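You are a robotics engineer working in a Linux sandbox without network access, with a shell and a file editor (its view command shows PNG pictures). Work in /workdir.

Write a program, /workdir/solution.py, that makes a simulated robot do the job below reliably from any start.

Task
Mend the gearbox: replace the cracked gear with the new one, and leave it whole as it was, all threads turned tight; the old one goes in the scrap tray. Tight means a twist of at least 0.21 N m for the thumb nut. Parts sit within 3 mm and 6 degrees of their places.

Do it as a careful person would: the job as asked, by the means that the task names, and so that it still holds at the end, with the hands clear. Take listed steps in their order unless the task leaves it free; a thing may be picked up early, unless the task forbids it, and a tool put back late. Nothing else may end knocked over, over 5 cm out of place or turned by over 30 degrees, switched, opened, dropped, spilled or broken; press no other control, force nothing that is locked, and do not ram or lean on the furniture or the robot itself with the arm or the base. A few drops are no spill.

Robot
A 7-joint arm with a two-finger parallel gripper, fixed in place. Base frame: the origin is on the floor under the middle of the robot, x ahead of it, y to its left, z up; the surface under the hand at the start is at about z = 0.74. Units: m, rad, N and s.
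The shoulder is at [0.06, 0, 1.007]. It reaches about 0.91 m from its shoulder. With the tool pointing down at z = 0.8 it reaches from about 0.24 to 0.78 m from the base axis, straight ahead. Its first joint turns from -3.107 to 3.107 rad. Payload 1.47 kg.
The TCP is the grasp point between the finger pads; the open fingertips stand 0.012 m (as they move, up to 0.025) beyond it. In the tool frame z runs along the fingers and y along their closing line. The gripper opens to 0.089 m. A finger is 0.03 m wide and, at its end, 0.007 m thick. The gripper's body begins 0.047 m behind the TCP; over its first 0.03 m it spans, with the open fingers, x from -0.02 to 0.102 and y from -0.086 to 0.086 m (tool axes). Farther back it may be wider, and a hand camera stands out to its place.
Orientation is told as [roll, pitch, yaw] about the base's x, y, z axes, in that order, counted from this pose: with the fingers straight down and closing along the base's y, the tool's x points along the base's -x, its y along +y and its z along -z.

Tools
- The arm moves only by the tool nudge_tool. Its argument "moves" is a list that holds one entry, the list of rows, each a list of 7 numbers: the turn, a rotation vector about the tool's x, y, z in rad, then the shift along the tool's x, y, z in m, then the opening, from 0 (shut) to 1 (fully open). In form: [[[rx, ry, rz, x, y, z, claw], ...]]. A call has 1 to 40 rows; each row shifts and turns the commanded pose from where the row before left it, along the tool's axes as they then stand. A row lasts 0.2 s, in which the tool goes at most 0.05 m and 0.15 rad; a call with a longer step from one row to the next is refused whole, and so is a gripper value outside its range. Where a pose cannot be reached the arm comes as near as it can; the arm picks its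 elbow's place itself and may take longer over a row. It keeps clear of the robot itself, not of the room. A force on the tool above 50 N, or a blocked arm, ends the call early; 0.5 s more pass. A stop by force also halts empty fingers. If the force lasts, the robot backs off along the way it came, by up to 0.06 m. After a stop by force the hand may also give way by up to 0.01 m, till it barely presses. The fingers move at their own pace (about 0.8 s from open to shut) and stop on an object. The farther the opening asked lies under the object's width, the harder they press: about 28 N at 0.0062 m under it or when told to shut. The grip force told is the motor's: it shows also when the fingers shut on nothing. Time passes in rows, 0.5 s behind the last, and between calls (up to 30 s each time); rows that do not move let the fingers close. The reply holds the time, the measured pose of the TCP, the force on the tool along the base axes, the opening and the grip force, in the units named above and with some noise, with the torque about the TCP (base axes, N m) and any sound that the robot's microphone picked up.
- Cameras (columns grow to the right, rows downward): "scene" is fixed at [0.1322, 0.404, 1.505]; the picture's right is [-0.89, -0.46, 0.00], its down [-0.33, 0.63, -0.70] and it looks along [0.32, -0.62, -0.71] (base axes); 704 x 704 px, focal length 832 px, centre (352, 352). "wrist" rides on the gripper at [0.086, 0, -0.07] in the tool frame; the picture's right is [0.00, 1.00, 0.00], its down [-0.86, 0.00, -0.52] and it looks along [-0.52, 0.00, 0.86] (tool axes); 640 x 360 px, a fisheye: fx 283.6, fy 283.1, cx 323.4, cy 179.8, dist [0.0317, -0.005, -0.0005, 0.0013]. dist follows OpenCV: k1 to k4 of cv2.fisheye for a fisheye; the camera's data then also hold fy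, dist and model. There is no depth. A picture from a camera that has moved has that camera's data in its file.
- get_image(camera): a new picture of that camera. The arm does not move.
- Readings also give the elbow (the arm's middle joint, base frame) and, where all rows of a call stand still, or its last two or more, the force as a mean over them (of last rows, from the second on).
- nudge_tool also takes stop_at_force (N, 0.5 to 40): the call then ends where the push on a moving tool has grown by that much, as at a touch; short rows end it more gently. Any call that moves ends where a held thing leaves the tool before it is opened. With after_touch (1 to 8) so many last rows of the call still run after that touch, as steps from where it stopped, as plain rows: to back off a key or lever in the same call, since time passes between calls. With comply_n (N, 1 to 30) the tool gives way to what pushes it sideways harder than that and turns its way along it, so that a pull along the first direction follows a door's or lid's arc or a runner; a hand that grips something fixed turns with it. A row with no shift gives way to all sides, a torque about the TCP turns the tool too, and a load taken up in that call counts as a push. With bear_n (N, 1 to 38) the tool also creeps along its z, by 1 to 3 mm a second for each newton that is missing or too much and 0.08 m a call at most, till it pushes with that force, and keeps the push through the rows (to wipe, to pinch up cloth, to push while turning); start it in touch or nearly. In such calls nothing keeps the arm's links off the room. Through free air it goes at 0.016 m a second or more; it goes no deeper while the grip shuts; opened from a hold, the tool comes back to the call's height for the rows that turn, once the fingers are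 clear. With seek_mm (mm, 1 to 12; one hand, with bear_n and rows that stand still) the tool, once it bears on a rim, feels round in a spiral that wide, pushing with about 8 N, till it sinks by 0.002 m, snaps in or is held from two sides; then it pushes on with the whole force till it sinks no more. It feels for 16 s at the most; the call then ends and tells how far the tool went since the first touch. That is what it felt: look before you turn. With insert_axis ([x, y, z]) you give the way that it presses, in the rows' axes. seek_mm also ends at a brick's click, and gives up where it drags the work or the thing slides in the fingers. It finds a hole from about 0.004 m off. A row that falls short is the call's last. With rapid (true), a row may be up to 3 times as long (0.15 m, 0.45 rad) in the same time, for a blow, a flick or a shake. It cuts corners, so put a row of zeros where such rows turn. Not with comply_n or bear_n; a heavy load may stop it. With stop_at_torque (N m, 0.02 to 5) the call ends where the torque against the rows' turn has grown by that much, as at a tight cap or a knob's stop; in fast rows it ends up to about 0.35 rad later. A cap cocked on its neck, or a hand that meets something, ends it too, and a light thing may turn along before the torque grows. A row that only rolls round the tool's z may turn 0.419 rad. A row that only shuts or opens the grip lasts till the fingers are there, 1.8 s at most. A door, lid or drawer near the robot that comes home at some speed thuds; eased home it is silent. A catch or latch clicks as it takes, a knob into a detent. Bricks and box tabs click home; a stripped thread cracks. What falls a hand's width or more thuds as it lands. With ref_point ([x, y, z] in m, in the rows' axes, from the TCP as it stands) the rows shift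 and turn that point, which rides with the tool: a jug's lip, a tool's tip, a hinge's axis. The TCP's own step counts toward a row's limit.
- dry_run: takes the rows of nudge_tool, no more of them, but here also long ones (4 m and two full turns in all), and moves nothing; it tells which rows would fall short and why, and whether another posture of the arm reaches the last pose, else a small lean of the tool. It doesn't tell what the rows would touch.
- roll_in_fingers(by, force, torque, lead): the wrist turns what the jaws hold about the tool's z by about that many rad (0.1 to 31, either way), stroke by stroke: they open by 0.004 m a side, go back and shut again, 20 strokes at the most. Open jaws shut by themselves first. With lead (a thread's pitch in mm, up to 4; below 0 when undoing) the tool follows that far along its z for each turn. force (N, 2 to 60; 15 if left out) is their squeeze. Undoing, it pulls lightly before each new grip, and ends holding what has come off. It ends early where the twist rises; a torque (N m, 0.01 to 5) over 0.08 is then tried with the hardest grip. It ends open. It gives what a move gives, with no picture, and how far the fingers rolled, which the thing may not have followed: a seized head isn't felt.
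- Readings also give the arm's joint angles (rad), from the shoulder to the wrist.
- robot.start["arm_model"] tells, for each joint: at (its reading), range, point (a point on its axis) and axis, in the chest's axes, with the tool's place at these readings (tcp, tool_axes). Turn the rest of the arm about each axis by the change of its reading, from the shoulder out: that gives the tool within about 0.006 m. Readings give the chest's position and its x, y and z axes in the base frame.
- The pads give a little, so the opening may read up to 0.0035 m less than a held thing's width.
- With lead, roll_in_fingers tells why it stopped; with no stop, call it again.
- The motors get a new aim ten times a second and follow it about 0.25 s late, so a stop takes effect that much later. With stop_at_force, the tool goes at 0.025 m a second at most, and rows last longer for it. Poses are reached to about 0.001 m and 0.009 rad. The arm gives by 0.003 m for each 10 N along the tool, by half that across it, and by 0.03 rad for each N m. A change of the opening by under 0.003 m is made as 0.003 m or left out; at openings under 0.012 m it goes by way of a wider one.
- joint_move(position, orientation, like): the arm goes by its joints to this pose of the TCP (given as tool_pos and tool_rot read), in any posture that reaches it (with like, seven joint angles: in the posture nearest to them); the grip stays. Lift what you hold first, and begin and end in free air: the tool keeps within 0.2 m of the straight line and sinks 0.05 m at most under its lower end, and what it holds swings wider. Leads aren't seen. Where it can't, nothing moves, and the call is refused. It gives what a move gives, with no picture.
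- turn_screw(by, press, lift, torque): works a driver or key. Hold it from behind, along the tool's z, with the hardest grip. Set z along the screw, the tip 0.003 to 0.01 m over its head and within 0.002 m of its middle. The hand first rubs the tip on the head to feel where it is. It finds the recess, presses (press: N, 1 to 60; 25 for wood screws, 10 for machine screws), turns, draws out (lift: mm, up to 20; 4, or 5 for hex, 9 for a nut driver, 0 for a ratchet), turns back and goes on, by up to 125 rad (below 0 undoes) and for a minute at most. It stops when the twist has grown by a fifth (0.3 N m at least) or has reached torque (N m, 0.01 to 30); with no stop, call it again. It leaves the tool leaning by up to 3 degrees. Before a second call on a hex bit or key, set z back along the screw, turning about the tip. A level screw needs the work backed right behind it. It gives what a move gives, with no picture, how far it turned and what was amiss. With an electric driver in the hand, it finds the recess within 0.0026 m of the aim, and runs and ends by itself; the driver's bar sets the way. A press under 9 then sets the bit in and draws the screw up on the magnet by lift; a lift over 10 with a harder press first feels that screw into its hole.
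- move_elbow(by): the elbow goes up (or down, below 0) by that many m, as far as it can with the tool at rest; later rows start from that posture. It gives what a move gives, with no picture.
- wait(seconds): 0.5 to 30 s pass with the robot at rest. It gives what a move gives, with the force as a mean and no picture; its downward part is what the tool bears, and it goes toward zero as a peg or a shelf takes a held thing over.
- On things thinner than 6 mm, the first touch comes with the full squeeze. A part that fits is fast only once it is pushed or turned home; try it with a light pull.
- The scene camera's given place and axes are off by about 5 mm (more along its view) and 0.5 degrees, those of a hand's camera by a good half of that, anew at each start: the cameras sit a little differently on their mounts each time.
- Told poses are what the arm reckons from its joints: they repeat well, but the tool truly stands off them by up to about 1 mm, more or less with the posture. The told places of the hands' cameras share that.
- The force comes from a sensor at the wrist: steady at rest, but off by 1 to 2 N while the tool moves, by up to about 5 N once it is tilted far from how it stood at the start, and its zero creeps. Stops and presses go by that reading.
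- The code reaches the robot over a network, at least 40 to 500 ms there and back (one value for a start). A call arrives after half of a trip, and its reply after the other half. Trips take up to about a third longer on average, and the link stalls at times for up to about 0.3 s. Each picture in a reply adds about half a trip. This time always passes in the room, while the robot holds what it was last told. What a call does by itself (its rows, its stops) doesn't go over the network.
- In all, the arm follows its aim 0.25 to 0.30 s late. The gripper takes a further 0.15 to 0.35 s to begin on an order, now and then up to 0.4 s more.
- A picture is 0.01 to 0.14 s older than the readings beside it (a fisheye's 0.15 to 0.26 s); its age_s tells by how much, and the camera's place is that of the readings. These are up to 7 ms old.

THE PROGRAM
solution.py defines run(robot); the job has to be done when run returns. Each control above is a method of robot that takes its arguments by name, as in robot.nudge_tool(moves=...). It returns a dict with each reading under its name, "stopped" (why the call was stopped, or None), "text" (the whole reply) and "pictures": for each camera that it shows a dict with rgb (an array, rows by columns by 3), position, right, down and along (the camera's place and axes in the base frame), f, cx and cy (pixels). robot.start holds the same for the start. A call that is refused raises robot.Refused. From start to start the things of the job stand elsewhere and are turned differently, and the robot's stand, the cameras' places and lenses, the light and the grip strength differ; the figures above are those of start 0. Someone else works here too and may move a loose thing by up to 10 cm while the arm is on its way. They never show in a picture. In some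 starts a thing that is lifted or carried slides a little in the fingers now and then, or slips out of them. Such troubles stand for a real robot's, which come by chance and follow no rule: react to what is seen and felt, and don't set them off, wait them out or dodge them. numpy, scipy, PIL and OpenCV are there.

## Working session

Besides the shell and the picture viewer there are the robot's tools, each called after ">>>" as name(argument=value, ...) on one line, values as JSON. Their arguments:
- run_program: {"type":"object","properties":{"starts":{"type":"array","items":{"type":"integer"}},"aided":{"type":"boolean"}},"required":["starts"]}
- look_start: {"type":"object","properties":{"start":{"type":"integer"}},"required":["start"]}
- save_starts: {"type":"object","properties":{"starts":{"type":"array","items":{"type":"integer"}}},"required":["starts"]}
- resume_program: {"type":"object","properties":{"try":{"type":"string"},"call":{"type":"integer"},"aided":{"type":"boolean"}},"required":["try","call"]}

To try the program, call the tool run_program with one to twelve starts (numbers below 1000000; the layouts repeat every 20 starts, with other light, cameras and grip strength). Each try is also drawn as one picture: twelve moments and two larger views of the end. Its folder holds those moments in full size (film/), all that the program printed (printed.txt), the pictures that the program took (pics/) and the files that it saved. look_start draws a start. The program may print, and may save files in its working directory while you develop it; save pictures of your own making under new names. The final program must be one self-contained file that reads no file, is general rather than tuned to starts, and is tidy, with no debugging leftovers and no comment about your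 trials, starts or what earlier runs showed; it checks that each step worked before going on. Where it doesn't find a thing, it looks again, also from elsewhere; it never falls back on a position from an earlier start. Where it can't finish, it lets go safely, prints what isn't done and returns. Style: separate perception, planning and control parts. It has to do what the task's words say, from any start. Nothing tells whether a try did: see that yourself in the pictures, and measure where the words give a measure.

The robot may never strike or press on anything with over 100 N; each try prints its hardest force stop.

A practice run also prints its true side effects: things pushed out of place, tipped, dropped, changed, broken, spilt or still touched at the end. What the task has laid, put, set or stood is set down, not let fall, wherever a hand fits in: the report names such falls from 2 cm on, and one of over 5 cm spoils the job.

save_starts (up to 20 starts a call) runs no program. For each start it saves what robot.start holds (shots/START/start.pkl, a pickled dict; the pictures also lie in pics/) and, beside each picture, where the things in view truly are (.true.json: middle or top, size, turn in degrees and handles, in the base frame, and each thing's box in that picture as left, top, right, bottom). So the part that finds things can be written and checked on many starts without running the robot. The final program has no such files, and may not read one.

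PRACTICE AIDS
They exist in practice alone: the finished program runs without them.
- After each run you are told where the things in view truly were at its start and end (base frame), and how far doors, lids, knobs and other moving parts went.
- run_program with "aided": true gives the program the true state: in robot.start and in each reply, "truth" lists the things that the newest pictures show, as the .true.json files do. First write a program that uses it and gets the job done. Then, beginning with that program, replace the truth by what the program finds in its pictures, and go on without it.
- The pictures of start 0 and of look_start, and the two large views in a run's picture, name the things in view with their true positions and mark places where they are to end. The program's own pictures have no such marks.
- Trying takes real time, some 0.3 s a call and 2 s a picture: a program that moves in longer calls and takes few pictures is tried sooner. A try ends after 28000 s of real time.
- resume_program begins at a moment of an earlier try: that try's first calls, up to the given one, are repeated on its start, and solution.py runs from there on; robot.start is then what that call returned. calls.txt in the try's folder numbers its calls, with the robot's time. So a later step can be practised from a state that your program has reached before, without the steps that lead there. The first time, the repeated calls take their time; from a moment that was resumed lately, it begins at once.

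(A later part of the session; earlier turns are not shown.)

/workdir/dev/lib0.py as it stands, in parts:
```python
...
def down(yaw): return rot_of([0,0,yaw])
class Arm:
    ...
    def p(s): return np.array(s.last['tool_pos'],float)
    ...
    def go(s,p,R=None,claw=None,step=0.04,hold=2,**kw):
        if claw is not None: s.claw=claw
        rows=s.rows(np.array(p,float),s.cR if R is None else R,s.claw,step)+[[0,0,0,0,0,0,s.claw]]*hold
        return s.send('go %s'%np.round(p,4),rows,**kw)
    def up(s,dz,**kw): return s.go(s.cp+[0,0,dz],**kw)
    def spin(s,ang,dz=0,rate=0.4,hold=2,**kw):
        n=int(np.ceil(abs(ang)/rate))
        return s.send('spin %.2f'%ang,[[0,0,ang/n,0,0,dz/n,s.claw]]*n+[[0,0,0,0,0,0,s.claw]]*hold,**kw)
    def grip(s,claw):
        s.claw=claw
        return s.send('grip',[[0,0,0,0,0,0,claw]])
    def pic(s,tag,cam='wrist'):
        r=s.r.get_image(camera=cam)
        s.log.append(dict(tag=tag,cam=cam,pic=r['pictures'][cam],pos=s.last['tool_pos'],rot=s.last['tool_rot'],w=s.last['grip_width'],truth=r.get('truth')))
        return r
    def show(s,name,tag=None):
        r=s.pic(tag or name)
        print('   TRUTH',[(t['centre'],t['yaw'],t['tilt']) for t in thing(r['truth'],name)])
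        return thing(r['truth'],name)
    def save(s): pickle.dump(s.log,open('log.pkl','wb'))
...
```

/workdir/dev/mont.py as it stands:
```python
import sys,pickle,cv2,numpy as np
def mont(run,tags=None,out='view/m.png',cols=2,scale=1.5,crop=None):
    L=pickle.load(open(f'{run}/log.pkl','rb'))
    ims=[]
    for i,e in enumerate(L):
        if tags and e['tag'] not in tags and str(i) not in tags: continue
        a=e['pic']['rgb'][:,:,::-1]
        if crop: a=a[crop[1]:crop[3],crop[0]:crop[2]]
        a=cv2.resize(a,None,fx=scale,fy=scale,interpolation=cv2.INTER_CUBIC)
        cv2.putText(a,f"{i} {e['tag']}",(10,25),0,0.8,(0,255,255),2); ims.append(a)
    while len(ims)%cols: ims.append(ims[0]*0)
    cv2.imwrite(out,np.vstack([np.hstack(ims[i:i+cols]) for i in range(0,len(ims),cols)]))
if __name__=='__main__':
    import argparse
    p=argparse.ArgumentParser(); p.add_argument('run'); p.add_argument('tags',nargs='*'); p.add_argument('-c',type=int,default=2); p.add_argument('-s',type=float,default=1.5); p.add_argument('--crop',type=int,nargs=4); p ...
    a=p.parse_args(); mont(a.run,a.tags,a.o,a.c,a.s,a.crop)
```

>>> resume_program(try="004_start0", call=123, aided=true)

```text
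start 0: the program ran to its end; ended at 340 s after 72 calls; force stops 0; side effects: none; picture: runs/005_start0/film.png
truly, at the start (base frame, m): new gear middle [0.445, -0.3, 0.762], turned -83.0 degrees; blue gear middle [0.478, -0.16, 0.784], turned -90.0 degrees; green gear middle [0.478, -0.202, 0.789], turned -90.0 degrees; acrylic cover middle [0.478, -0.16, 0.806], turned -90.0 degrees; thumb nut middle [0.478, -0.068, 0.818], turned -90.0 degrees; thumb nut middle [0.478, -0.252, 0.818], turned -90.0 degrees; cracked gear middle [0.478, -0.118, 0.779], turned -90.0 degrees; scrap tray top [0.528, 0.1, 0.744], turned -90.0 degrees; gearbox leaflet middle [0.726, -0.135, 0.873], turned -88.0 degrees; scrap tray middle [0.528, 0.1, 0.755], turned -90.0 degrees
truly, at the end (base frame, m): new gear middle [0.445, -0.3, 0.762], turned -83.0 degrees; blue gear middle [0.39, 0.07, 0.757], turned -90.0 degrees; green gear middle [0.39, -0.201, 0.752], turned -90.0 degrees; acrylic cover middle [0.309, -0.2, 0.744], turned -90.0 degrees; thumb nut middle [0.37, -0.021, 0.749], turned 76.0 degrees; thumb nut middle [0.369, -0.089, 0.749], turned 92.0 degrees; cracked gear middle [0.527, 0.099, 0.766], turned -90.0 degrees; scrap tray top [0.528, 0.1, 0.744], turned -90.0 degrees; gearbox leaflet middle [0.726, -0.135, 0.873], turned -88.0 degrees; scrap tray middle [0.528, 0.1, 0.755], turned -90.0 degrees
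go [0.39 0.07 0.89] t 308.6 p [0.3897, 0.0705, 0.8902] r [0.0, 0.001, 1.569] F [-0.15, -0.13, 0.01] T [0.02, 0.04, 0.0] w 0.0352 0.0 q7 1.29  
37 go [ 0.5  -0.16  0.87] t 312.2 p [0.4994, -0.1593, 0.8694] r [-0.003, 0.005, 0.003] F [0.17, -0.1, -0.46] T [-0.03, 0.0, -0.01] w 0.0888 0.0 q7 2.337  
38 go [ 0.478 -0.118  0.87 ] t 316.2 p [0.4774, -0.1179, 0.8694] r [-0.003, 0.001, 1.571] F [0.09, 0.12, -0.28] T [-0.04, 0.01, -0.01] w 0.0324 0.1 q7 1.199  
39 go [ 0.478  -0.118   0.8145] t 318.1 p [0.4776, -0.1176, 0.8149] r [-0.002, 0.001, 1.571] F [0.51, 0.11, -0.55] T [-0.03, 0.01, 0.01] w 0.0324 0.0 q7 0.977  
40 grip t 319.5 p [0.4778, -0.1176, 0.8149] r [-0.003, 0.001, 1.571] F [0.54, -0.02, -0.08] T [0.02, -0.01, 0.01] w 0.0172 27.9 q7 0.977  
41 go [ 0.478  -0.118   0.8545] t 322.9 p [0.4776, -0.1175, 0.8541] r [-0.003, 0.001, 1.569] F [0.23, 0.29, -0.59] T [-0.03, 0.05, 0.0] w 0.0172 28.2 q7 1.105  
42 go [ 0.478  -0.118   0.8945] t 324.5 p [0.4779, -0.1182, 0.8938] r [-0.002, 0.001, 1.569] F [-0.24, -0.11, -0.3] T [0.01, 0.01, 0.0] w 0.0172 28.4 q7 1.419  
   TRUTH [([0.478, -0.119, 0.858], -90.0, 0)]
43 go [0.528  0.1    0.8945] t 327.3 p [0.5275, 0.1008, 0.8931] r [-0.002, 0.0, 1.569] F [0.16, 0.38, -0.64] T [0.0, 0.01, -0.01] w 0.0172 27.7 q7 1.58  
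44 go [0.528 0.1   0.809] t 329.1 p [0.527, 0.0998, 0.8073] r [-0.002, 0.001, 1.569] F [0.5, 0.18, -0.89] T [0.0, 0.03, 0.0] w 0.0172 28.0 q7 1.41  
45 go [0.528 0.1   0.795] t 331.0 p [0.527, 0.1, 0.8017] r [-0.002, 0.0, 1.569] F [-0.1, 0.0, 0.4] T [0.04, 0.0, 0.0] w 0.0172 27.7 q7 1.396 stopped in row 5: the force on the tool changed by as much as was asked; the commanded pose now lies on the row's line, as far along as the tool got ["stopped in row 5: the force on the tool changed by as much as was asked; the commanded pose now lies on the row's line, as far along as the tool got"]
46 grip t 332.4 p [0.527, 0.1, 0.8017] r [-0.002, 0.0, 1.571] F [-0.15, -0.08, -0.01] T [0.0, -0.02, 0.0] w 0.0352 0.0 q7 1.396  
47 go [0.527  0.1    0.8617] t 334.0 p [0.5276, 0.0999, 0.8616] r [-0.002, 0.0, 1.571] F [-0.15, -0.05, 0.16] T [0.01, 0.04, -0.01] w 0.0352 0.0 q7 1.51  
   TRUTH [([0.527, 0.099, 0.766], -90.0, 0)]
48 go [0.528 0.1   0.89 ] t 335.8 p [0.5283, 0.1, 0.8896] r [0.0, 0.002, 1.571] F [-0.04, -0.13, 0.2] T [0.01, 0.04, 0.0] w 0.0352 0.0 q7 1.555  
49 go [ 0.5  -0.16  0.87] t 339.4 p [0.501, -0.1598, 0.8699] r [-0.003, 0.002, 0.0] F [0.03, -0.14, -0.26] T [-0.03, -0.01, 0.0] w 0.0888 0.1 q7 2.368
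```

```bash
cd /workdir; R=$(ls -d runs/* | tail -1); echo $R; cut -c1-200 $R/printed.txt | head -48; python3 dev/mont.py $R -c 3 -s 1
```

```text
runs/005_start0
1 go [ 0.478 -0.16   0.86 ] t 230.0 p [0.4782, -0.16, 0.8604] r [0.004, -0.002, 1.567] F [0.15, 0.0, -0.03] T [0.02, 0.02, 0.0] w 0.0536 0.1 q7 1.241  
2 go [ 0.478 -0.16   0.822] t 231.8 p [0.4779, -0.1598, 0.8225] r [0.004, -0.002, 1.567] F [0.46, -0.21, -0.8] T [0.01, 0.04, 0.0] w 0.0536 0.1 q7 1.3  
3 grip t 233.9 p [0.4779, -0.1598, 0.8227] r [0.004, -0.002, 1.567] F [0.13, -0.01, -0.08] T [-0.01, 0.02, 0.0] w 0.038 27.4 q7 1.3  
4 go [ 0.478 -0.16   0.847] t 236.7 p [0.4777, -0.1603, 0.8483] r [0.004, -0.002, 1.567] F [-0.05, -0.03, -1.0] T [0.02, 0.0, -0.01] w 0.038 28.3 q7 1.265  
   TRUTH [([0.478, -0.16, 0.831], -90.0, 0)]
5 go [ 0.478 -0.16   0.887] t 238.7 p [0.478, -0.1603, 0.8878] r [0.004, -0.002, 1.567] F [-0.12, 0.05, -0.6] T [0.03, 0.0, -0.01] w 0.038 27.6 q7 1.225  
   TRUTH [([0.478, -0.16, 0.871], -90.0, 0)]
6 go [ 0.31  -0.2    0.887] t 241.3 p [0.3104, -0.1994, 0.8878] r [0.004, 0.0, 1.567] F [-0.51, -0.25, -0.85] T [0.04, 0.02, 0.01] w 0.038 27.3 q7 0.791  
7 go [ 0.31  -0.2    0.773] t 243.1 p [0.3095, -0.1995, 0.7736] r [0.004, -0.002, 1.567] F [0.37, -0.34, -1.19] T [0.0, 0.0, 0.0] w 0.038 28.0 q7 0.869  
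8 go [ 0.31  -0.2    0.759] t 245.2 p [0.3099, -0.1996, 0.7646] r [0.004, 0.0, 1.567] F [-0.7, 0.4, 0.5] T [0.01, -0.02, 0.01] w 0.038 28.0 q7 0.89 stopped in row 7: the force on the tool changed by a
9 grip t 246.6 p [0.31, -0.1996, 0.7646] r [0.004, 0.0, 1.567] F [-0.19, -0.14, -0.23] T [0.02, 0.0, 0.01] w 0.0552 0.0 q7 0.89  
10 go [ 0.3099 -0.1996  0.8246] t 248.2 p [0.3095, -0.1995, 0.8248] r [0.004, 0.0, 1.567] F [-0.2, 0.21, 0.1] T [-0.01, 0.02, 0.0] w 0.0552 0.1 q7 0.815  
   TRUTH [([0.309, -0.2, 0.744], -90.0, 0)]
11 go [ 0.3099 -0.1996  0.8846] t 250.2 p [0.3099, -0.1996, 0.8843] r [0.004, 0.0, 1.567] F [-0.17, 0.21, 0.21] T [0.01, 0.02, -0.01] w 0.0552 0.0 q7 0.799  
12 go [ 0.478 -0.16   0.88 ] t 254.2 p [0.4777, -0.1601, 0.8797] r [0.002, 0.002, 0.002] F [0.35, 0.07, -0.32] T [-0.01, 0.05, 0.0] w 0.0352 0.0 q7 2.803  
13 go [ 0.5  -0.16  0.86] t 256.5 p [0.5004, -0.1595, 0.8601] r [0.0, -0.002, 0.002] F [0.23, 0.02, -0.23] T [-0.02, 0.04, 0.0] w 0.0888 0.1 q7 2.902  
14 go [ 0.478 -0.202  0.87 ] t 260.5 p [0.478, -0.2014, 0.87] r [-0.002, -0.002, 1.578] F [0.17, -0.1, -0.13] T [0.01, 0.03, 0.0] w 0.0324 0.1 q7 1.222  
15 go [ 0.478  -0.202   0.8145] t 262.5 p [0.4777, -0.2011, 0.8143] r [-0.002, -0.002, 1.576] F [0.24, -0.22, -0.45] T [0.01, 0.04, -0.01] w 0.0324 0.0 q7 1.326  
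16 grip t 264.1 p [0.4779, -0.2011, 0.8143] r [-0.002, -0.002, 1.576] F [0.36, 0.07, 0.29] T [-0.02, 0.05, 0.0] w 0.0172 28.4 q7 1.326  
17 go [ 0.478  -0.202   0.8545] t 267.5 p [0.4781, -0.202, 0.8539] r [-0.002, -0.002, 1.576] F [-0.18, 0.23, -0.57] T [-0.06, -0.03, -0.01] w 0.0172 27.4 q7 1.244  
18 go [ 0.478  -0.202   0.8945] t 269.1 p [0.4779, -0.2018, 0.8938] r [-0.002, -0.002, 1.576] F [-0.33, 0.32, -0.17] T [-0.05, -0.03, -0.01] w 0.0172 28.7 q7 1.176  
   TRUTH [([0.478, -0.202, 0.868], -90.0, 0)]
19 go [ 0.39   -0.2     0.8945] t 271.4 p [0.3899, -0.2, 0.8942] r [-0.002, -0.002, 1.576] F [-0.36, 0.16, -0.51] T [-0.01, 0.01, 0.0] w 0.0172 27.9 q7 0.855  
20 go [ 0.39  -0.2    0.785] t 273.2 p [0.3899, -0.2, 0.7842] r [-0.002, -0.002, 1.576] F [0.28, -0.28, -0.91] T [0.01, -0.01, 0.0] w 0.0172 27.8 q7 1.134  
21 go [ 0.39  -0.2    0.771] t 275.2 p [0.3903, -0.2002, 0.7771] r [-0.002, -0.002, 1.576] F [0.2, 0.1, -0.1] T [-0.03, 0.03, 0.0] w 0.0172 27.7 q7 1.168 stopped in row 6: the force on the tool change
22 grip t 276.6 p [0.3903, -0.2002, 0.7771] r [-0.002, -0.002, 1.576] F [0.17, -0.03, -0.19] T [-0.02, 0.04, 0.0] w 0.0352 0.2 q7 1.168  
23 go [ 0.3903 -0.2002  0.8371] t 278.2 p [0.3905, -0.1999, 0.8366] r [-0.002, -0.002, 1.576] F [-0.11, 0.27, 0.18] T [-0.02, 0.01, -0.01] w 0.0352 0.1 q7 0.951  
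   TRUTH [([0.39, -0.201, 0.752], -90.0, 0)]
24 go [ 0.39 -0.2   0.89] t 280.2 p [0.39, -0.1994, 0.8904] r [-0.004, 0.005, 1.569] F [-0.09, 0.37, -0.22] T [-0.02, 0.04, -0.01] w 0.0352 0.1 q7 0.876  
25 go [ 0.5  -0.16  0.87] t 283.8 p [0.5, -0.1599, 0.8694] r [-0.002, 0.003, -0.004] F [0.21, -0.09, -0.42] T [0.0, 0.02, 0.0] w 0.0884 0.0 q7 2.95  
26 go [ 0.478 -0.16   0.87 ] t 287.8 p [0.4781, -0.1592, 0.8697] r [-0.004, 0.005, 1.572] F [0.17, 0.25, -0.38] T [-0.02, 0.04, 0.01] w 0.032 0.1 q7 1.344  
27 go [ 0.478  -0.16    0.8145] t 289.8 p [0.4778, -0.1597, 0.8138] r [0.0, 0.001, 1.571] F [0.21, 0.08, -0.62] T [-0.07, 0.05, 0.01] w 0.032 0.0 q7 1.529  
28 grip t 291.4 p [0.4778, -0.1599, 0.8137] r [0.0, 0.001, 1.569] F [0.47, 0.24, -0.27] T [-0.03, 0.06, 0.01] w 0.0172 28.2 q7 1.529  
29 go [ 0.478  -0.16    0.8545] t 294.8 p [0.4782, -0.1596, 0.8538] r [0.0, 0.001, 1.569] F [0.11, -0.07, -0.75] T [0.01, 0.03, 0.0] w 0.0172 27.9 q7 1.405  
30 go [ 0.478  -0.16    0.8945] t 296.4 p [0.4781, -0.1594, 0.8941] r [0.0, 0.001, 1.569] F [0.02, -0.02, -0.3] T [0.03, 0.03, -0.01] w 0.0172 28.3 q7 1.255  
   TRUTH [([0.478, -0.16, 0.864], -90.0, 0)]
31 go [0.39   0.07   0.8945] t 299.7 p [0.3897, 0.0708, 0.8932] r [0.0, 0.001, 1.569] F [-0.01, 0.62, -0.54] T [-0.03, 0.04, -0.01] w 0.0172 27.4 q7 1.274  
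32 go [0.39  0.07  0.795] t 301.5 p [0.3899, 0.0708, 0.7932] r [0.0, 0.001, 1.569] F [0.75, 0.01, -1.32] T [-0.02, 0.05, 0.0] w 0.0172 28.3 q7 1.309  
33 go [0.39  0.07  0.781] t 303.4 p [0.3905, 0.0706, 0.7867] r [0.0, 0.001, 1.569] F [0.5, 0.1, 0.0] T [-0.04, 0.05, 0.0] w 0.0172 28.1 q7 1.316 stopped in row 6: the force on the tool changed by as m
34 grip t 305.0 p [0.3903, 0.0705, 0.7866] r [0.0, 0.001, 1.569] F [0.3, 0.11, -0.2] T [-0.02, 0.06, 0.0] w 0.0352 0.0 q7 1.316  
35 go [0.3905 0.0706 0.8467] t 306.6 p [0.3904, 0.0712, 0.847] r [0.0, 0.001, 1.569] F [-0.32, 0.03, 0.11] T [-0.02, 0.02, -0.01] w 0.0352 0.0 q7 1.292  
   TRUTH [([0.39, 0.07, 0.757], -90.0, 0)]
36 go [0.39 0.07 0.89] t 308.6 p [0.3897, 0.0705, 0.8902] r [0.0, 0.001, 1.569] F [-0.15, -0.13, 0.01] T [0.02, 0.04, 0.0] w 0.0352 0.0 q7 1.29  
37 go [ 0.5  -0.16  0.87] t 312.2 p [0.4994, -0.1593, 0.8694] r [-0.003, 0.005, 0.003] F [0.17, -0.1, -0.46] T [-0.03, 0.0, -0.01] w 0.0888 0.0 q7 2.337  
38 go [ 0.478 -0.118  0.87 ] t 316.2 p [0.4774, -0.1179, 0.8694] r [-0.003, 0.001, 1.571] F [0.09, 0.12, -0.28] T [-0.04, 0.01, -0.01] w 0.0324 0.1 q7 1.199  
39 go [ 0.478  -0.118   0.8145] t 318.1 p [0.4776, -0.1176, 0.8149] r [-0.002, 0.001, 1.571] F [0.51, 0.11, -0.55] T [-0.03, 0.01, 0.01] w 0.0324 0.0 q7 0.977  
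40 grip t 319.5 p [0.4778, -0.1176, 0.8149] r [-0.003, 0.001, 1.571] F [0.54, -0.02, -0.08] T [0.02, -0.01, 0.01] w 0.0172 27.9 q7 0.977  
41 go [ 0.478  -0.118   0.8545] t 322.9 p [0.4776, -0.1175, 0.8541] r [-0.003, 0.001, 1.569] F [0.23, 0.29, -0.59] T [-0.03, 0.05, 0.0] w 0.0172 28.2 q7 1.105  
```

View /workdir/view/m.png

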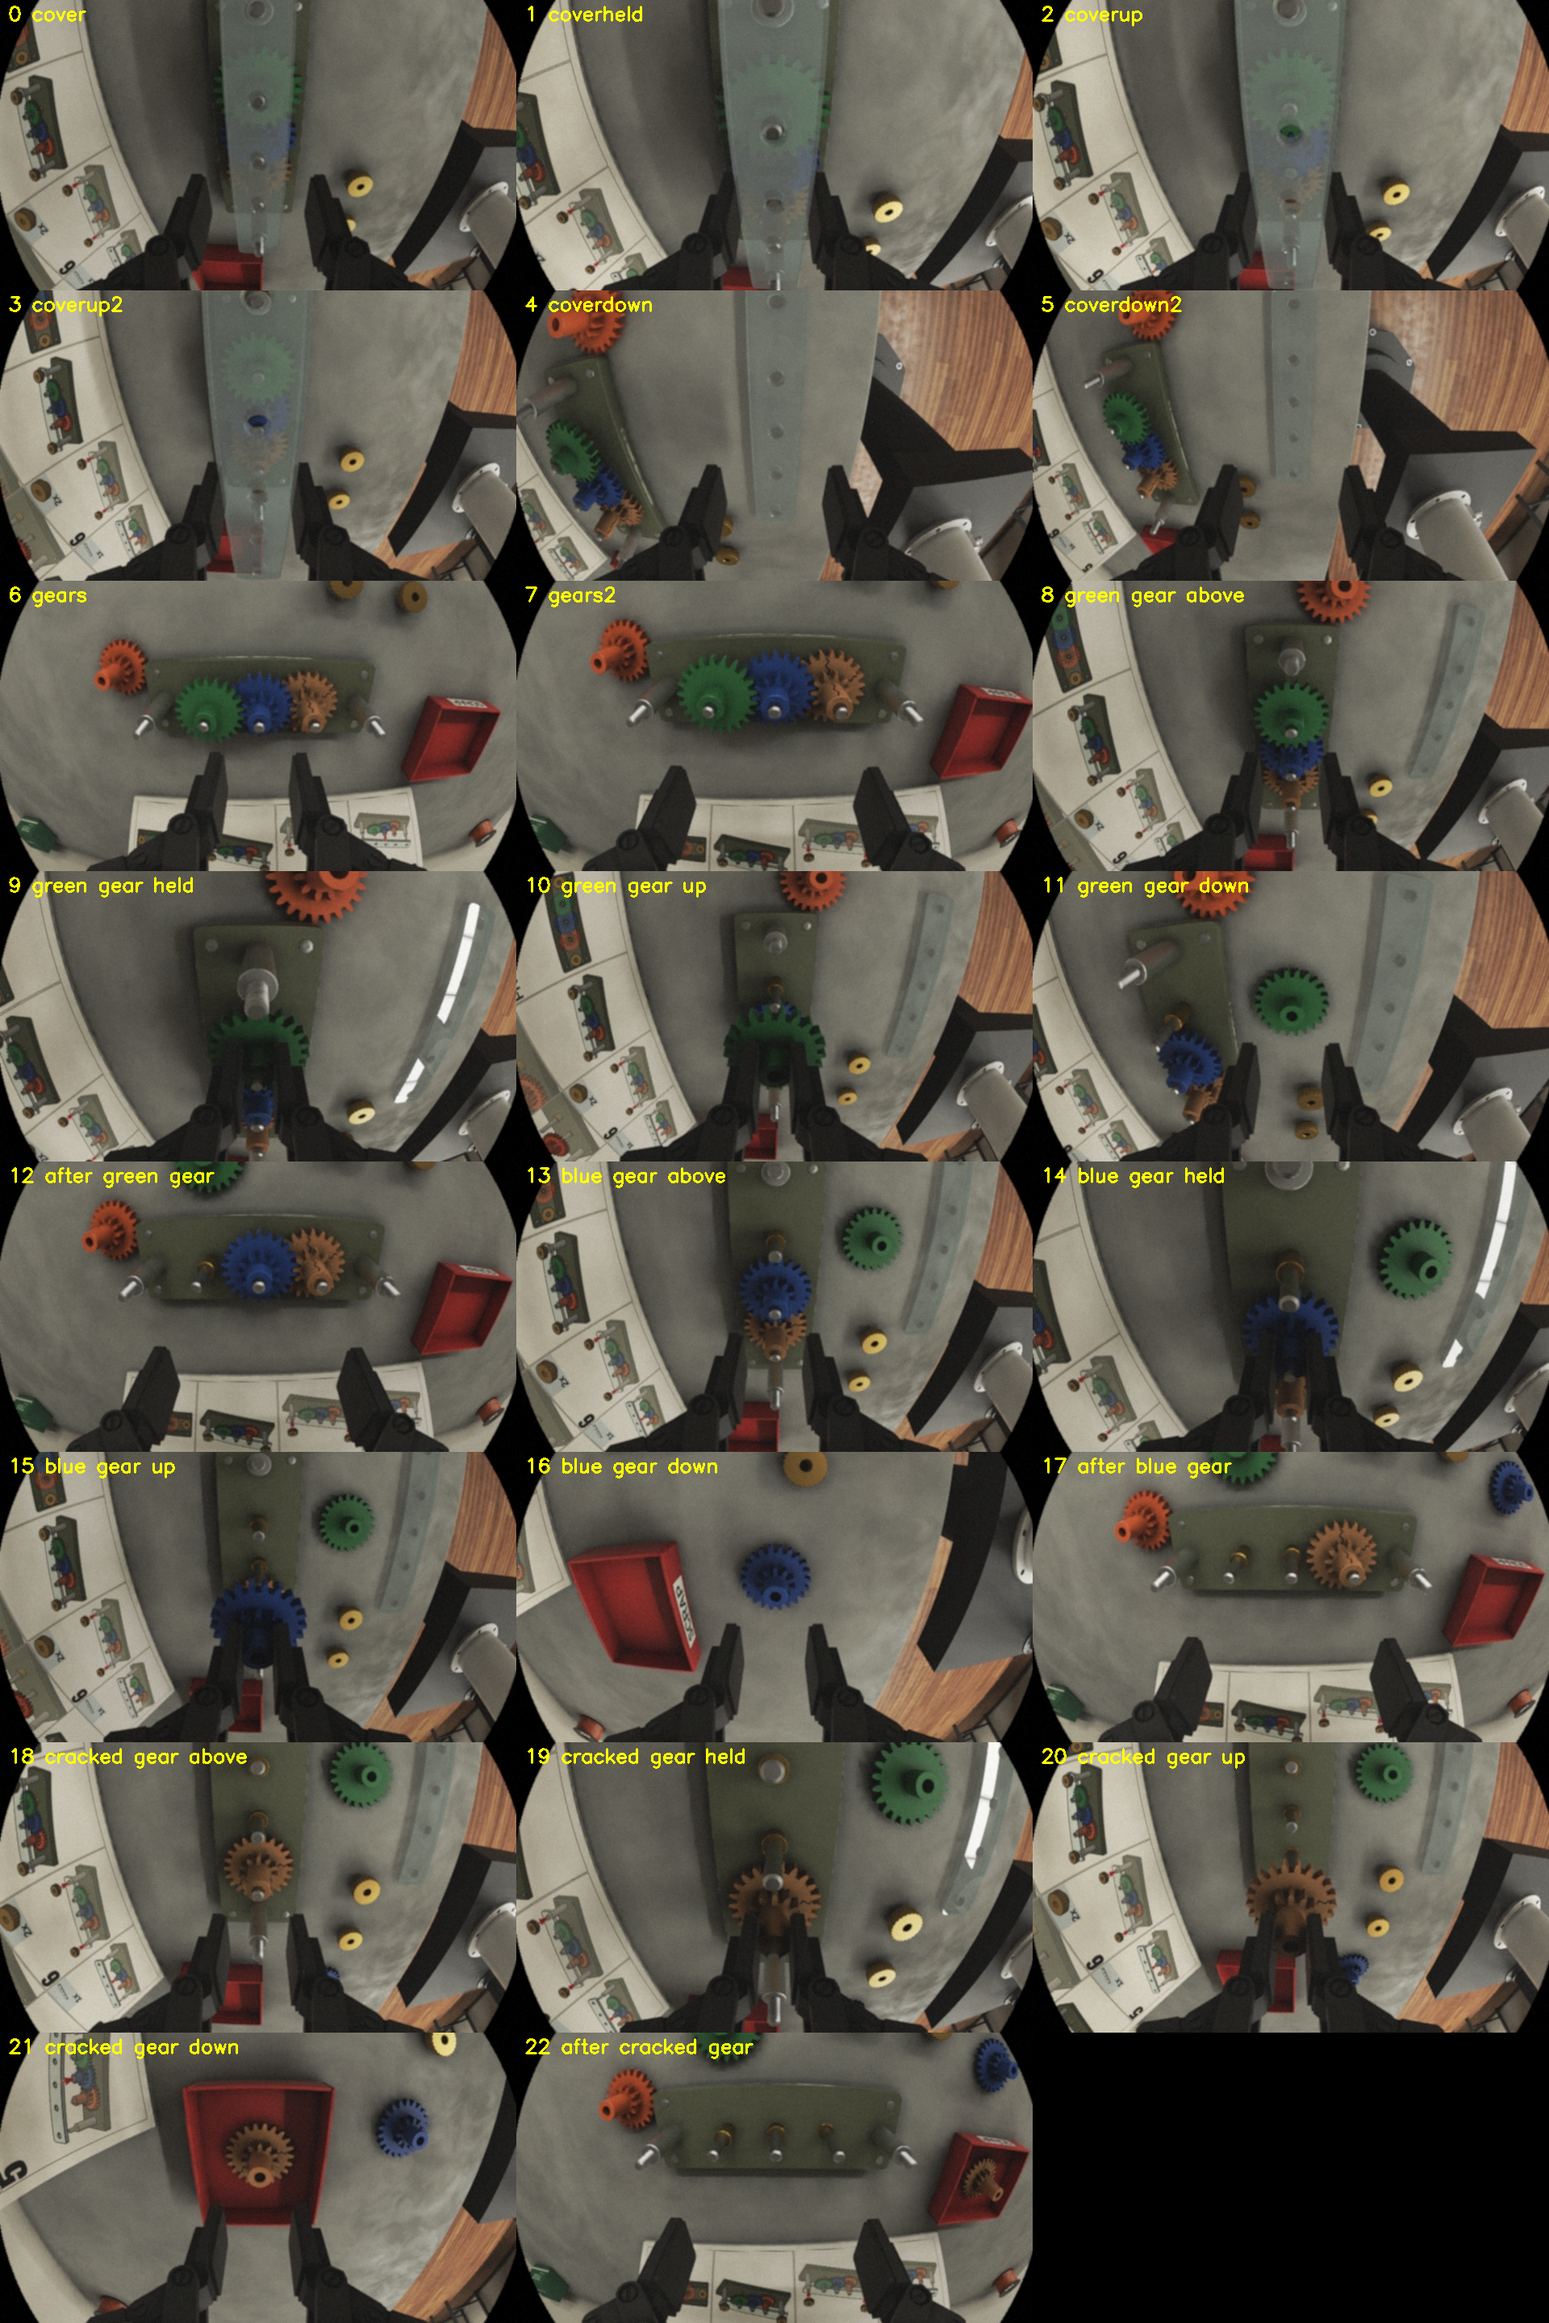

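```bash
cd /workdir; cat > dev/e5.py <<'EOF'
def settle(a,p,tol=0.0005):
    for i in range(4):
        e=np.array(p)-a.p
        if np.linalg.norm(e[:2])<tol: break
        a.go(a.cp+0.8*e*[1,1,0],hold=1)
def run(robot):
    a=Arm(robot)
    R=down(np.pi/2)
    try:
        for name,y,xy,zz in [('new gear',-0.118,[0.445,-0.3],0.7975),('blue gear',-0.16,[0.3903,0.0705],0.7875),('green gear',-0.202,[0.390,-0.2005],0.7775)]:
            a.go([*xy,0.89],R,claw=0.36)
            a.pic(name+' above')
            a.go([*xy,zz],R)
            a.grip(0)
            a.go([*xy,0.89],R)
            a.go([0.478,y,0.89],R)
            t=a.show(name,name+' up')
            a.go([0.478,y,{'new gear':0.873,'blue gear':0.863,'green gear':0.853}[name]],R)
            settle(a,[0.478,y,0])
            a.pic(name+' over')
            r=a.go([*a.cp[:2],0.811],R,step=0.003,stop_at_force=4,hold=0)
            a.show(name,name+' in')
            if a.p[2]>0.817:
                for ang in [0.15,-0.3,0.3]:
                    a.spin(ang,rate=0.03,bear_n=4)
                    a.show(name,name+' twist')
                    if a.p[2]<0.818: break
                r=a.go([*a.cp[:2],0.811],step=0.003,stop_at_force=4,hold=0)
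            a.grip(0.36)
            a.up(0.07)
            a.show(name,name+' done')
        xy=[0.3095,-0.1997]
        a.go([*xy,0.89],R,claw=0.6)
        a.go([*xy,0.7655],R)
        a.grip(0)
        a.go([*xy,0.89],R)
        a.go([0.478,-0.16,0.89],R)
        a.go([0.478,-0.16,0.852],R)
        settle(a,[0.478,-0.16,0])
        a.show('acrylic cover','cover over')
        a.go([*a.cp[:2],0.818],step=0.002,stop_at_force=4,hold=0)
        a.show('acrylic cover','cover in')
        a.grip(0.6)
        a.up(0.07)
        a.show('acrylic cover','cover done')
    finally: a.save()
EOF
cat dev/lib0.py dev/e5.py > solution.py; tail -2 runs/005_start0/calls.txt
```

```text
194 339.4 s nudge_tool
195 339.6 s get_image
```

>>> resume_program(try="005_start0", call=194, aided=true)

```text
start 0: the program ran to its end; ended at 442 s after 69 calls; force stops 0; side effects: none; picture: runs/006_start0/film.png
truly, at the start (base frame, m): new gear middle [0.445, -0.3, 0.762], turned -83.0 degrees; blue gear middle [0.478, -0.16, 0.784], turned -90.0 degrees; green gear middle [0.478, -0.202, 0.789], turned -90.0 degrees; acrylic cover middle [0.478, -0.16, 0.806], turned -90.0 degrees; thumb nut middle [0.478, -0.068, 0.818], turned -90.0 degrees; thumb nut middle [0.478, -0.252, 0.818], turned -90.0 degrees; cracked gear middle [0.478, -0.118, 0.779], turned -90.0 degrees; scrap tray top [0.528, 0.1, 0.744], turned -90.0 degrees; gearbox leaflet middle [0.726, -0.135, 0.873], turned -88.0 degrees; scrap tray middle [0.528, 0.1, 0.755], turned -90.0 degrees
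truly, at the end (base frame, m): new gear middle [0.478, -0.119, 0.779], turned -84.0 degrees; blue gear middle [0.393, 0.17, 0.757], turned -89.0 degrees; green gear middle [0.478, -0.202, 0.789], turned -99.0 degrees; acrylic cover middle [0.477, -0.159, 0.806], turned -90.0 degrees; thumb nut middle [0.37, -0.021, 0.749], turned 76.0 degrees; thumb nut middle [0.369, -0.089, 0.749], turned 92.0 degrees; cracked gear middle [0.527, 0.099, 0.766], turned -90.0 degrees; scrap tray top [0.528, 0.1, 0.744], turned -90.0 degrees; gearbox leaflet middle [0.726, -0.135, 0.873], turned -88.0 degrees; scrap tray middle [0.528, 0.1, 0.755], turned -90.0 degrees

   TRUTH [([0.478, -0.202, 0.789], -99.0, 0)]
35 go [ 0.3095 -0.1997  0.89  ] t 418.9 p [0.3093, -0.2009, 0.8903] r [0.001, -0.004, 1.576] F [-0.26, 0.23, -0.22] T [0.0, 0.08, 0.0] w 0.0532 0.1 q7 0.469  
36 go [ 0.3095 -0.1997  0.7655] t 420.9 p [0.3086, -0.2007, 0.7663] r [0.001, -0.004, 1.576] F [0.46, -0.36, -0.69] T [-0.01, 0.06, -0.01] w 0.0532 0.1 q7 0.721  
37 grip t 423.1 p [0.3085, -0.2009, 0.7664] r [0.001, -0.004, 1.576] F [0.11, 0.11, -0.09] T [-0.01, 0.03, -0.01] w 0.038 28.5 q7 0.721  
38 go [ 0.3095 -0.1997  0.89  ] t 425.1 p [0.3094, -0.2005, 0.891] r [0.005, -0.002, 1.578] F [-0.29, 0.38, -0.6] T [-0.01, 0.01, -0.01] w 0.038 27.7 q7 0.463  
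39 go [ 0.478 -0.16   0.89 ] t 427.3 p [0.4778, -0.1607, 0.8898] r [0.005, -0.002, 1.576] F [0.75, -0.04, -1.06] T [0.01, 0.04, 0.0] w 0.038 28.0 q7 0.958  
40 go [ 0.478 -0.16   0.852] t 428.7 p [0.477, -0.1612, 0.8516] r [0.005, -0.002, 1.576] F [0.58, -0.07, -1.61] T [0.01, 0.01, 0.0] w 0.038 27.9 q7 0.88  
41 go [ 0.4788 -0.159   0.852 ] t 429.9 p [0.479, -0.1601, 0.8514] r [0.005, -0.002, 1.576] F [0.1, 0.1, -0.9] T [-0.02, 0.01, -0.01] w 0.038 28.0 q7 0.88  
42 go [ 0.478 -0.159  0.852] t 431.1 p [0.4775, -0.1596, 0.852] r [0.005, -0.002, 1.576] F [-0.1, 0.0, -0.8] T [-0.01, -0.01, 0.0] w 0.038 27.8 q7 0.885  
43 go [ 0.4784 -0.1593  0.852 ] t 432.3 p [0.4781, -0.1606, 0.8521] r [0.006, -0.002, 1.578] F [0.3, 0.2, -1.3] T [-0.03, 0.05, -0.02] w 0.038 27.4 q7 0.881  
44 go [ 0.4783 -0.1588  0.852 ] t 433.5 p [0.4775, -0.1595, 0.8516] r [0.005, -0.002, 1.576] F [0.2, -0.1, -1.0] T [0.01, 0.04, -0.01] w 0.038 27.6 q7 0.883  
   TRUTH [([0.477, -0.159, 0.83], -90.0, 0)]
45 go [ 0.4783 -0.1588  0.818 ] t 437.6 p [0.4779, -0.1603, 0.8282] r [0.005, -0.002, 1.576] F [-0.1, 0.0, -0.1] T [0.1, -0.02, 0.0] w 0.038 28.1 q7 0.822 stopped in row 15: the force on the tool changed by as much as was asked; the commanded pose now lies on the row's line, as far along as the tool got ["stopped in row 15: the force on the tool changed by as much as was asked; the commanded pose now lies on the row's line, as far along as the tool got"]
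   TRUTH [([0.478, -0.16, 0.806], -90.0, 0)]
46 grip t 439.4 p [0.4774, -0.1595, 0.8281] r [0.005, -0.002, 1.576] F [0.17, -0.52, -0.5] T [0.04, 0.0, -0.01] w 0.0536 0.0 q7 0.824  
47 go [ 0.4779 -0.1603  0.8982] t 441.0 p [0.4778, -0.1594, 0.8978] r [0.002, 0.0, 1.576] F [-0.28, 0.08, 0.22] T [-0.01, 0.01, -0.01] w 0.0536 0.0 q7 0.974  
   TRUTH [([0.477, -0.159, 0.806], -90.0, 0)]
```

```bash
cd /workdir; R=$(ls -d runs/* | tail -1); echo $R; cut -c1-250 $R/printed.txt | sed 's/stopped in row \([0-9]*\): the force.*/STOP \1/' | head -60; python3 dev/mont.py $R -c 5 -s 1.25 --crop 170 60 470 360
```

```text
runs/006_start0
1 go [ 0.445 -0.3    0.89 ] t 343.0 p [0.4453, -0.3003, 0.8898] r [0.002, -0.002, 1.574] F [0.1, 0.04, -0.18] T [-0.05, 0.05, 0.0] w 0.0316 0.1 q7 0.646  
2 go [ 0.445  -0.3     0.7975] t 345.2 p [0.4452, -0.3001, 0.7968] r [0.004, -0.002, 1.574] F [0.22, -0.18, -0.75] T [0.01, 0.03, 0.0] w 0.0316 0.1 q7 0.429  
3 grip t 346.8 p [0.4452, -0.3001, 0.7969] r [0.002, -0.002, 1.574] F [0.08, -0.11, -0.22] T [0.0, 0.03, 0.0] w 0.0176 27.6 q7 0.429  
4 go [ 0.445 -0.3    0.89 ] t 348.6 p [0.4449, -0.3002, 0.8898] r [0.002, -0.002, 1.574] F [-0.27, 0.28, -0.15] T [-0.01, 0.01, -0.01] w 0.0176 27.7 q7 0.565  
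5 go [ 0.478 -0.118  0.89 ] t 350.7 p [0.4777, -0.1182, 0.8899] r [0.002, -0.002, 1.574] F [-0.03, 0.31, -0.58] T [0.02, -0.03, 0.0] w 0.0176 27.7 q7 0.979  
   TRUTH [([0.477, -0.118, 0.855], -83.0, 0)]
6 go [ 0.478 -0.118  0.873] t 352.5 p [0.4778, -0.118, 0.873] r [0.002, -0.002, 1.574] F [0.25, 0.1, -0.68] T [-0.05, 0.01, 0.0] w 0.0176 28.1 q7 0.974  
7 go [ 0.478 -0.118  0.811] t 358.0 p [0.4782, -0.1184, 0.8137] r [0.002, -0.002, 1.574] F [0.2, 0.1, 0.3] T [0.03, 0.02, 0.0] w 0.0176 27.8 q7 0.862 STOP 21
   TRUTH [([0.478, -0.119, 0.779], -84.0, 0)]
8 grip t 359.7 p [0.4782, -0.1184, 0.8137] r [0.002, -0.002, 1.574] F [0.14, -0.1, -0.19] T [0.0, 0.03, 0.0] w 0.0316 0.0 q7 0.862  
9 go [ 0.4782 -0.1184  0.8837] t 361.3 p [0.4776, -0.1179, 0.8838] r [0.002, -0.002, 1.574] F [-0.3, 0.06, 0.21] T [0.02, 0.01, 0.0] w 0.0316 0.0 q7 0.979  
   TRUTH [([0.478, -0.119, 0.779], -84.0, 0)]
10 go [0.3903 0.0705 0.89  ] t 364.1 p [0.3899, 0.0712, 0.8898] r [-0.004, 0.001, 1.573] F [-0.06, 0.58, -0.22] T [-0.04, 0.04, 0.0] w 0.0316 0.0 q7 1.18  
11 go [0.3903 0.0705 0.7875] t 366.3 p [0.3903, 0.0709, 0.7872] r [-0.004, 0.001, 1.573] F [0.64, 0.05, -0.55] T [-0.04, 0.04, 0.0] w 0.0316 0.0 q7 1.112  
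12 grip t 367.9 p [0.3903, 0.0708, 0.7872] r [-0.004, 0.001, 1.573] F [0.3, 0.26, 0.14] T [-0.05, 0.03, 0.0] w 0.0 22.8 q7 1.112  
13 go [0.3903 0.0705 0.89  ] t 369.9 p [0.3897, 0.0707, 0.8899] r [-0.004, 0.001, 1.573] F [-0.46, -0.06, 0.11] T [-0.01, 0.01, -0.01] w 0.0 22.9 q7 1.161  
14 go [ 0.478 -0.16   0.89 ] t 372.5 p [0.4771, -0.1599, 0.8909] r [-0.004, 0.001, 1.573] F [0.59, -0.27, -0.47] T [0.0, 0.04, 0.0] w 0.0 22.3 q7 0.958  
   TRUTH [([0.393, 0.17, 0.757], -89.0, 0)]
15 go [ 0.478 -0.16   0.863] t 374.2 p [0.4767, -0.1597, 0.8632] r [-0.004, 0.001, 1.573] F [0.51, 0.11, -0.7] T [-0.03, -0.01, 0.0] w 0.0 22.3 q7 0.913  
16 go [ 0.479  -0.1602  0.863 ] t 375.4 p [0.4781, -0.16, 0.8635] r [-0.004, 0.003, 1.573] F [0.1, 0.0, -0.4] T [0.0, 0.01, 0.0] w 0.0 22.9 q7 0.909  
17 go [ 0.479  -0.1602  0.811 ] t 379.2 p [0.4787, -0.1599, 0.8323] r [-0.004, 0.001, 1.573] F [0.1, 0.2, 0.0] T [-0.02, 0.0, 0.0] w 0.0 22.8 q7 0.834 STOP 13
   TRUTH [([0.393, 0.17, 0.757], -89.0, 0)]
18 spin 0.15 t 381.8 p [0.4785, -0.1599, 0.8323] r [-0.003, -0.002, 1.417] F [-0.99, 0.16, 4.15] T [-0.03, 0.04, -0.01] w 0.0 22.5 q7 0.956  
   TRUTH [([0.393, 0.17, 0.757], -89.0, 0)]
19 spin -0.30 t 385.3 p [0.4784, -0.1599, 0.8323] r [0.002, 0.0, 1.716] F [-0.96, 0.7, 3.94] T [-0.05, 0.03, 0.0] w 0.0 23.0 q7 0.7  
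   TRUTH [([0.393, 0.17, 0.757], -89.0, 0)]
20 spin 0.30 t 388.9 p [0.4786, -0.1601, 0.8323] r [-0.005, 0.004, 1.42] F [-0.98, 0.42, 4.41] T [0.01, 0.03, 0.0] w 0.0 22.9 q7 0.941  
   TRUTH [([0.393, 0.17, 0.757], -89.0, 0)]
21 go [ 0.4786 -0.1601  0.811 ] t 390.4 p [0.4784, -0.16, 0.8323] r [-0.003, 0.004, 1.42] F [-0.4, 0.7, 1.0] T [-0.03, 0.04, 0.0] w 0.0 22.5 q7 0.941 STOP 2
22 grip t 392.0 p [0.4784, -0.1601, 0.8323] r [-0.003, 0.004, 1.42] F [0.14, 0.21, -0.17] T [-0.05, -0.01, -0.01] w 0.032 0.0 q7 0.941  
23 go [ 0.4784 -0.16    0.9023] t 393.6 p [0.4782, -0.1596, 0.902] r [-0.005, 0.002, 1.42] F [-0.31, 0.34, 0.22] T [-0.03, 0.01, 0.0] w 0.032 0.1 q7 1.04  
   TRUTH [([0.393, 0.17, 0.757], -89.0, 0)]
24 go [ 0.39   -0.2005  0.89  ] t 395.8 p [0.3896, -0.2008, 0.8898] r [-0.002, -0.005, 1.569] F [-0.41, 0.13, -0.37] T [-0.04, -0.01, 0.0] w 0.032 0.0 q7 0.684  
25 go [ 0.39   -0.2005  0.7775] t 398.1 p [0.3896, -0.1997, 0.777] r [-0.002, -0.005, 1.567] F [0.25, 0.05, -0.77] T [-0.02, -0.01, -0.01] w 0.032 0.0 q7 0.668  
26 grip t 399.7 p [0.3895, -0.1996, 0.777] r [-0.002, -0.005, 1.567] F [-0.04, 0.15, -0.18] T [-0.02, -0.01, 0.0] w 0.0172 28.2 q7 0.668  
27 go [ 0.39   -0.2005  0.89  ] t 401.7 p [0.3895, -0.2001, 0.8902] r [0.002, -0.004, 1.569] F [-0.31, 0.4, -0.09] T [-0.01, 0.0, 0.0] w 0.0172 27.7 q7 0.7  
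28 go [ 0.478 -0.202  0.89 ] t 403.5 p [0.478, -0.2018, 0.8898] r [0.002, -0.004, 1.569] F [0.76, 0.11, -0.51] T [-0.01, 0.01, 0.0] w 0.0172 28.2 q7 0.887  
   TRUTH [([0.477, -0.203, 0.865], -90.0, 0)]
29 go [ 0.478 -0.202  0.853] t 405.3 p [0.4779, -0.2017, 0.8528] r [0.002, -0.004, 1.569] F [0.51, 0.04, -1.07] T [-0.01, 0.02, -0.01] w 0.0172 28.1 q7 0.799  
30 go [ 0.478 -0.202  0.811] t 409.1 p [0.478, -0.2007, 0.818] r [0.002, -0.005, 1.569] F [0.9, 0.6, -0.7] T [0.03, -0.05, 0.0] w 0.0172 28.4 q7 0.721 STOP 13
   TRUTH [([0.478, -0.202, 0.793], -90.0, 0)]
31 spin 0.15 t 411.7 p [0.4781, -0.2011, 0.8139] r [-0.004, -0.003, 1.416] F [0.96, 3.3, 4.28] T [0.02, 0.06, 0.0] w 0.0172 27.5 q7 0.838  
   TRUTH [([0.478, -0.202, 0.789], -99.0, 0)]
32 go [ 0.4781 -0.2011  0.811 ] t 413.4 p [0.4781, -0.201, 0.8139] r [-0.002, -0.003, 1.416] F [0.7, 1.0, 0.4] T [0.06, 0.04, 0.0] w 0.0172 27.7 q7 0.84 STOP 1
33 grip t 414.8 p [0.4776, -0.2015, 0.8138] r [-0.002, -0.003, 1.416] F [0.34, 0.11, -0.07] T [0.01, 0.02, 0.0] w 0.0324 0.1 q7 0.838  
34 go [ 0.4781 -0.201   0.8839] t 416.3 p [0.4783, -0.2015, 0.8839] r [-0.002, -0.003, 1.416] F [-0.18, 0.27, 0.14] T [-0.04, 0.06, 0.0] w 0.0324 0.0 q7 0.967  
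   TRUTH [([0.478, -0.202, 0.789], -99.0, 0)]
35 go [ 0.3095 -0.1997  0.89  ] t 418.9 p [0.3093, -0.2009, 0.8903] r [0.001, -0.004, 1.576] F [-0.26, 0.23, -0.22] T [0.0, 0.08, 0.0] w 0.0532 0.1 q7 0.469  
36 go [ 0.3095 -0.1997  0.7655] t 420.9 p [0.3086, -0.2007, 0.7663] r [0.001, -0.004, 1.576] F [0.46, -0.36, -0.69] T [-0.01, 0.06, -0.01] w 0.0532 0.1 q7 0.721  
37 grip t 423.1 p [0.3085, -0.2009, 0.7664] r [0.001, -0.004, 1.576] F [0.11, 0.11, -0.09] T [-0.01, 0.03, -0.01] w 0.038 28.5 q7 0.721  
38 go [ 0.3095 -0.1997  0.89  ] t 425.1 p [0.3094, -0.2005, 0.891] r [0.005, -0.002, 1.578] F [-0.29, 0.38, -0.6] T [-0.01, 0.01, -0.01] w 0.038 27.7 q7 0.463  
39 go [ 0.478 -0.16   0.89 ] t 427.3 p [0.4778, -0.1607, 0.8898] r [0.005, -0.002, 1.576] F [0.75, -0.04, -1.06] T [0.01, 0.04, 0.0] w 0.038 28.0 q7 0.958  
40 go [ 0.478 -0.16   0.852] t 428.7 p [0.477, -0.1612, 0.8516] r [0.005, -0.002, 1.576] F [0.58, -0.07, -1.61] T [0.01, 0.01, 0.0] w 0.038 27.9 q7 0.88  
41 go [ 0.4788 -0.159   0.852 ] t 429.9 p [0.479, -0.1601, 0.8514] r [0.005, -0.002, 1.576] F [0.1, 0.1, -0.9] T [-0.02, 0.01, -0.01] w 0.038 28.0 q7 0.88  
42 go [ 0.478 -0.159  0.852] t 431.1 p [0.4775, -0.1596, 0.852] r [0.005, -0.002, 1.576] F [-0.1, 0.0, -0.8] T [-0.01, -0.01, 0.0] w 0.038 27.8 q7 0.885  
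43 go [ 0.4784 -0.1593  0.852 ] t 432.3 p [0.4781, -0.1606, 0.8521] r [0.006, -0.002, 1.578] F [0.3, 0.2, -1.3] T [-0.03, 0.05, -0.02] w 0.038 27.4 q7 0.881  
44 go [ 0.4783 -0.1588  0.852 ] t 433.5 p [0.4775, -0.1595, 0.8516] r [0.005, -0.002, 1.576] F [0.2, -0.1, -1.0] T [0.01, 0.04, -0.01] w 0.038 27.6 q7 0.883  
   TRUTH [([0.477, -0.159, 0.83], -90.0, 0)]
45 go [ 0.4783 -0.1588  0.818 ] t 437.6 p [0.4779, -0.1603, 0.8282] r [0.005, -0.002, 1.576] F [-0.1, 0.0, -0.1] T [0.1, -0.02, 0.0] w 0.038 28.1 q7 0.822 STOP 15
   TRUTH [([0.478, -0.16, 0.806], -90.0, 0)]
```

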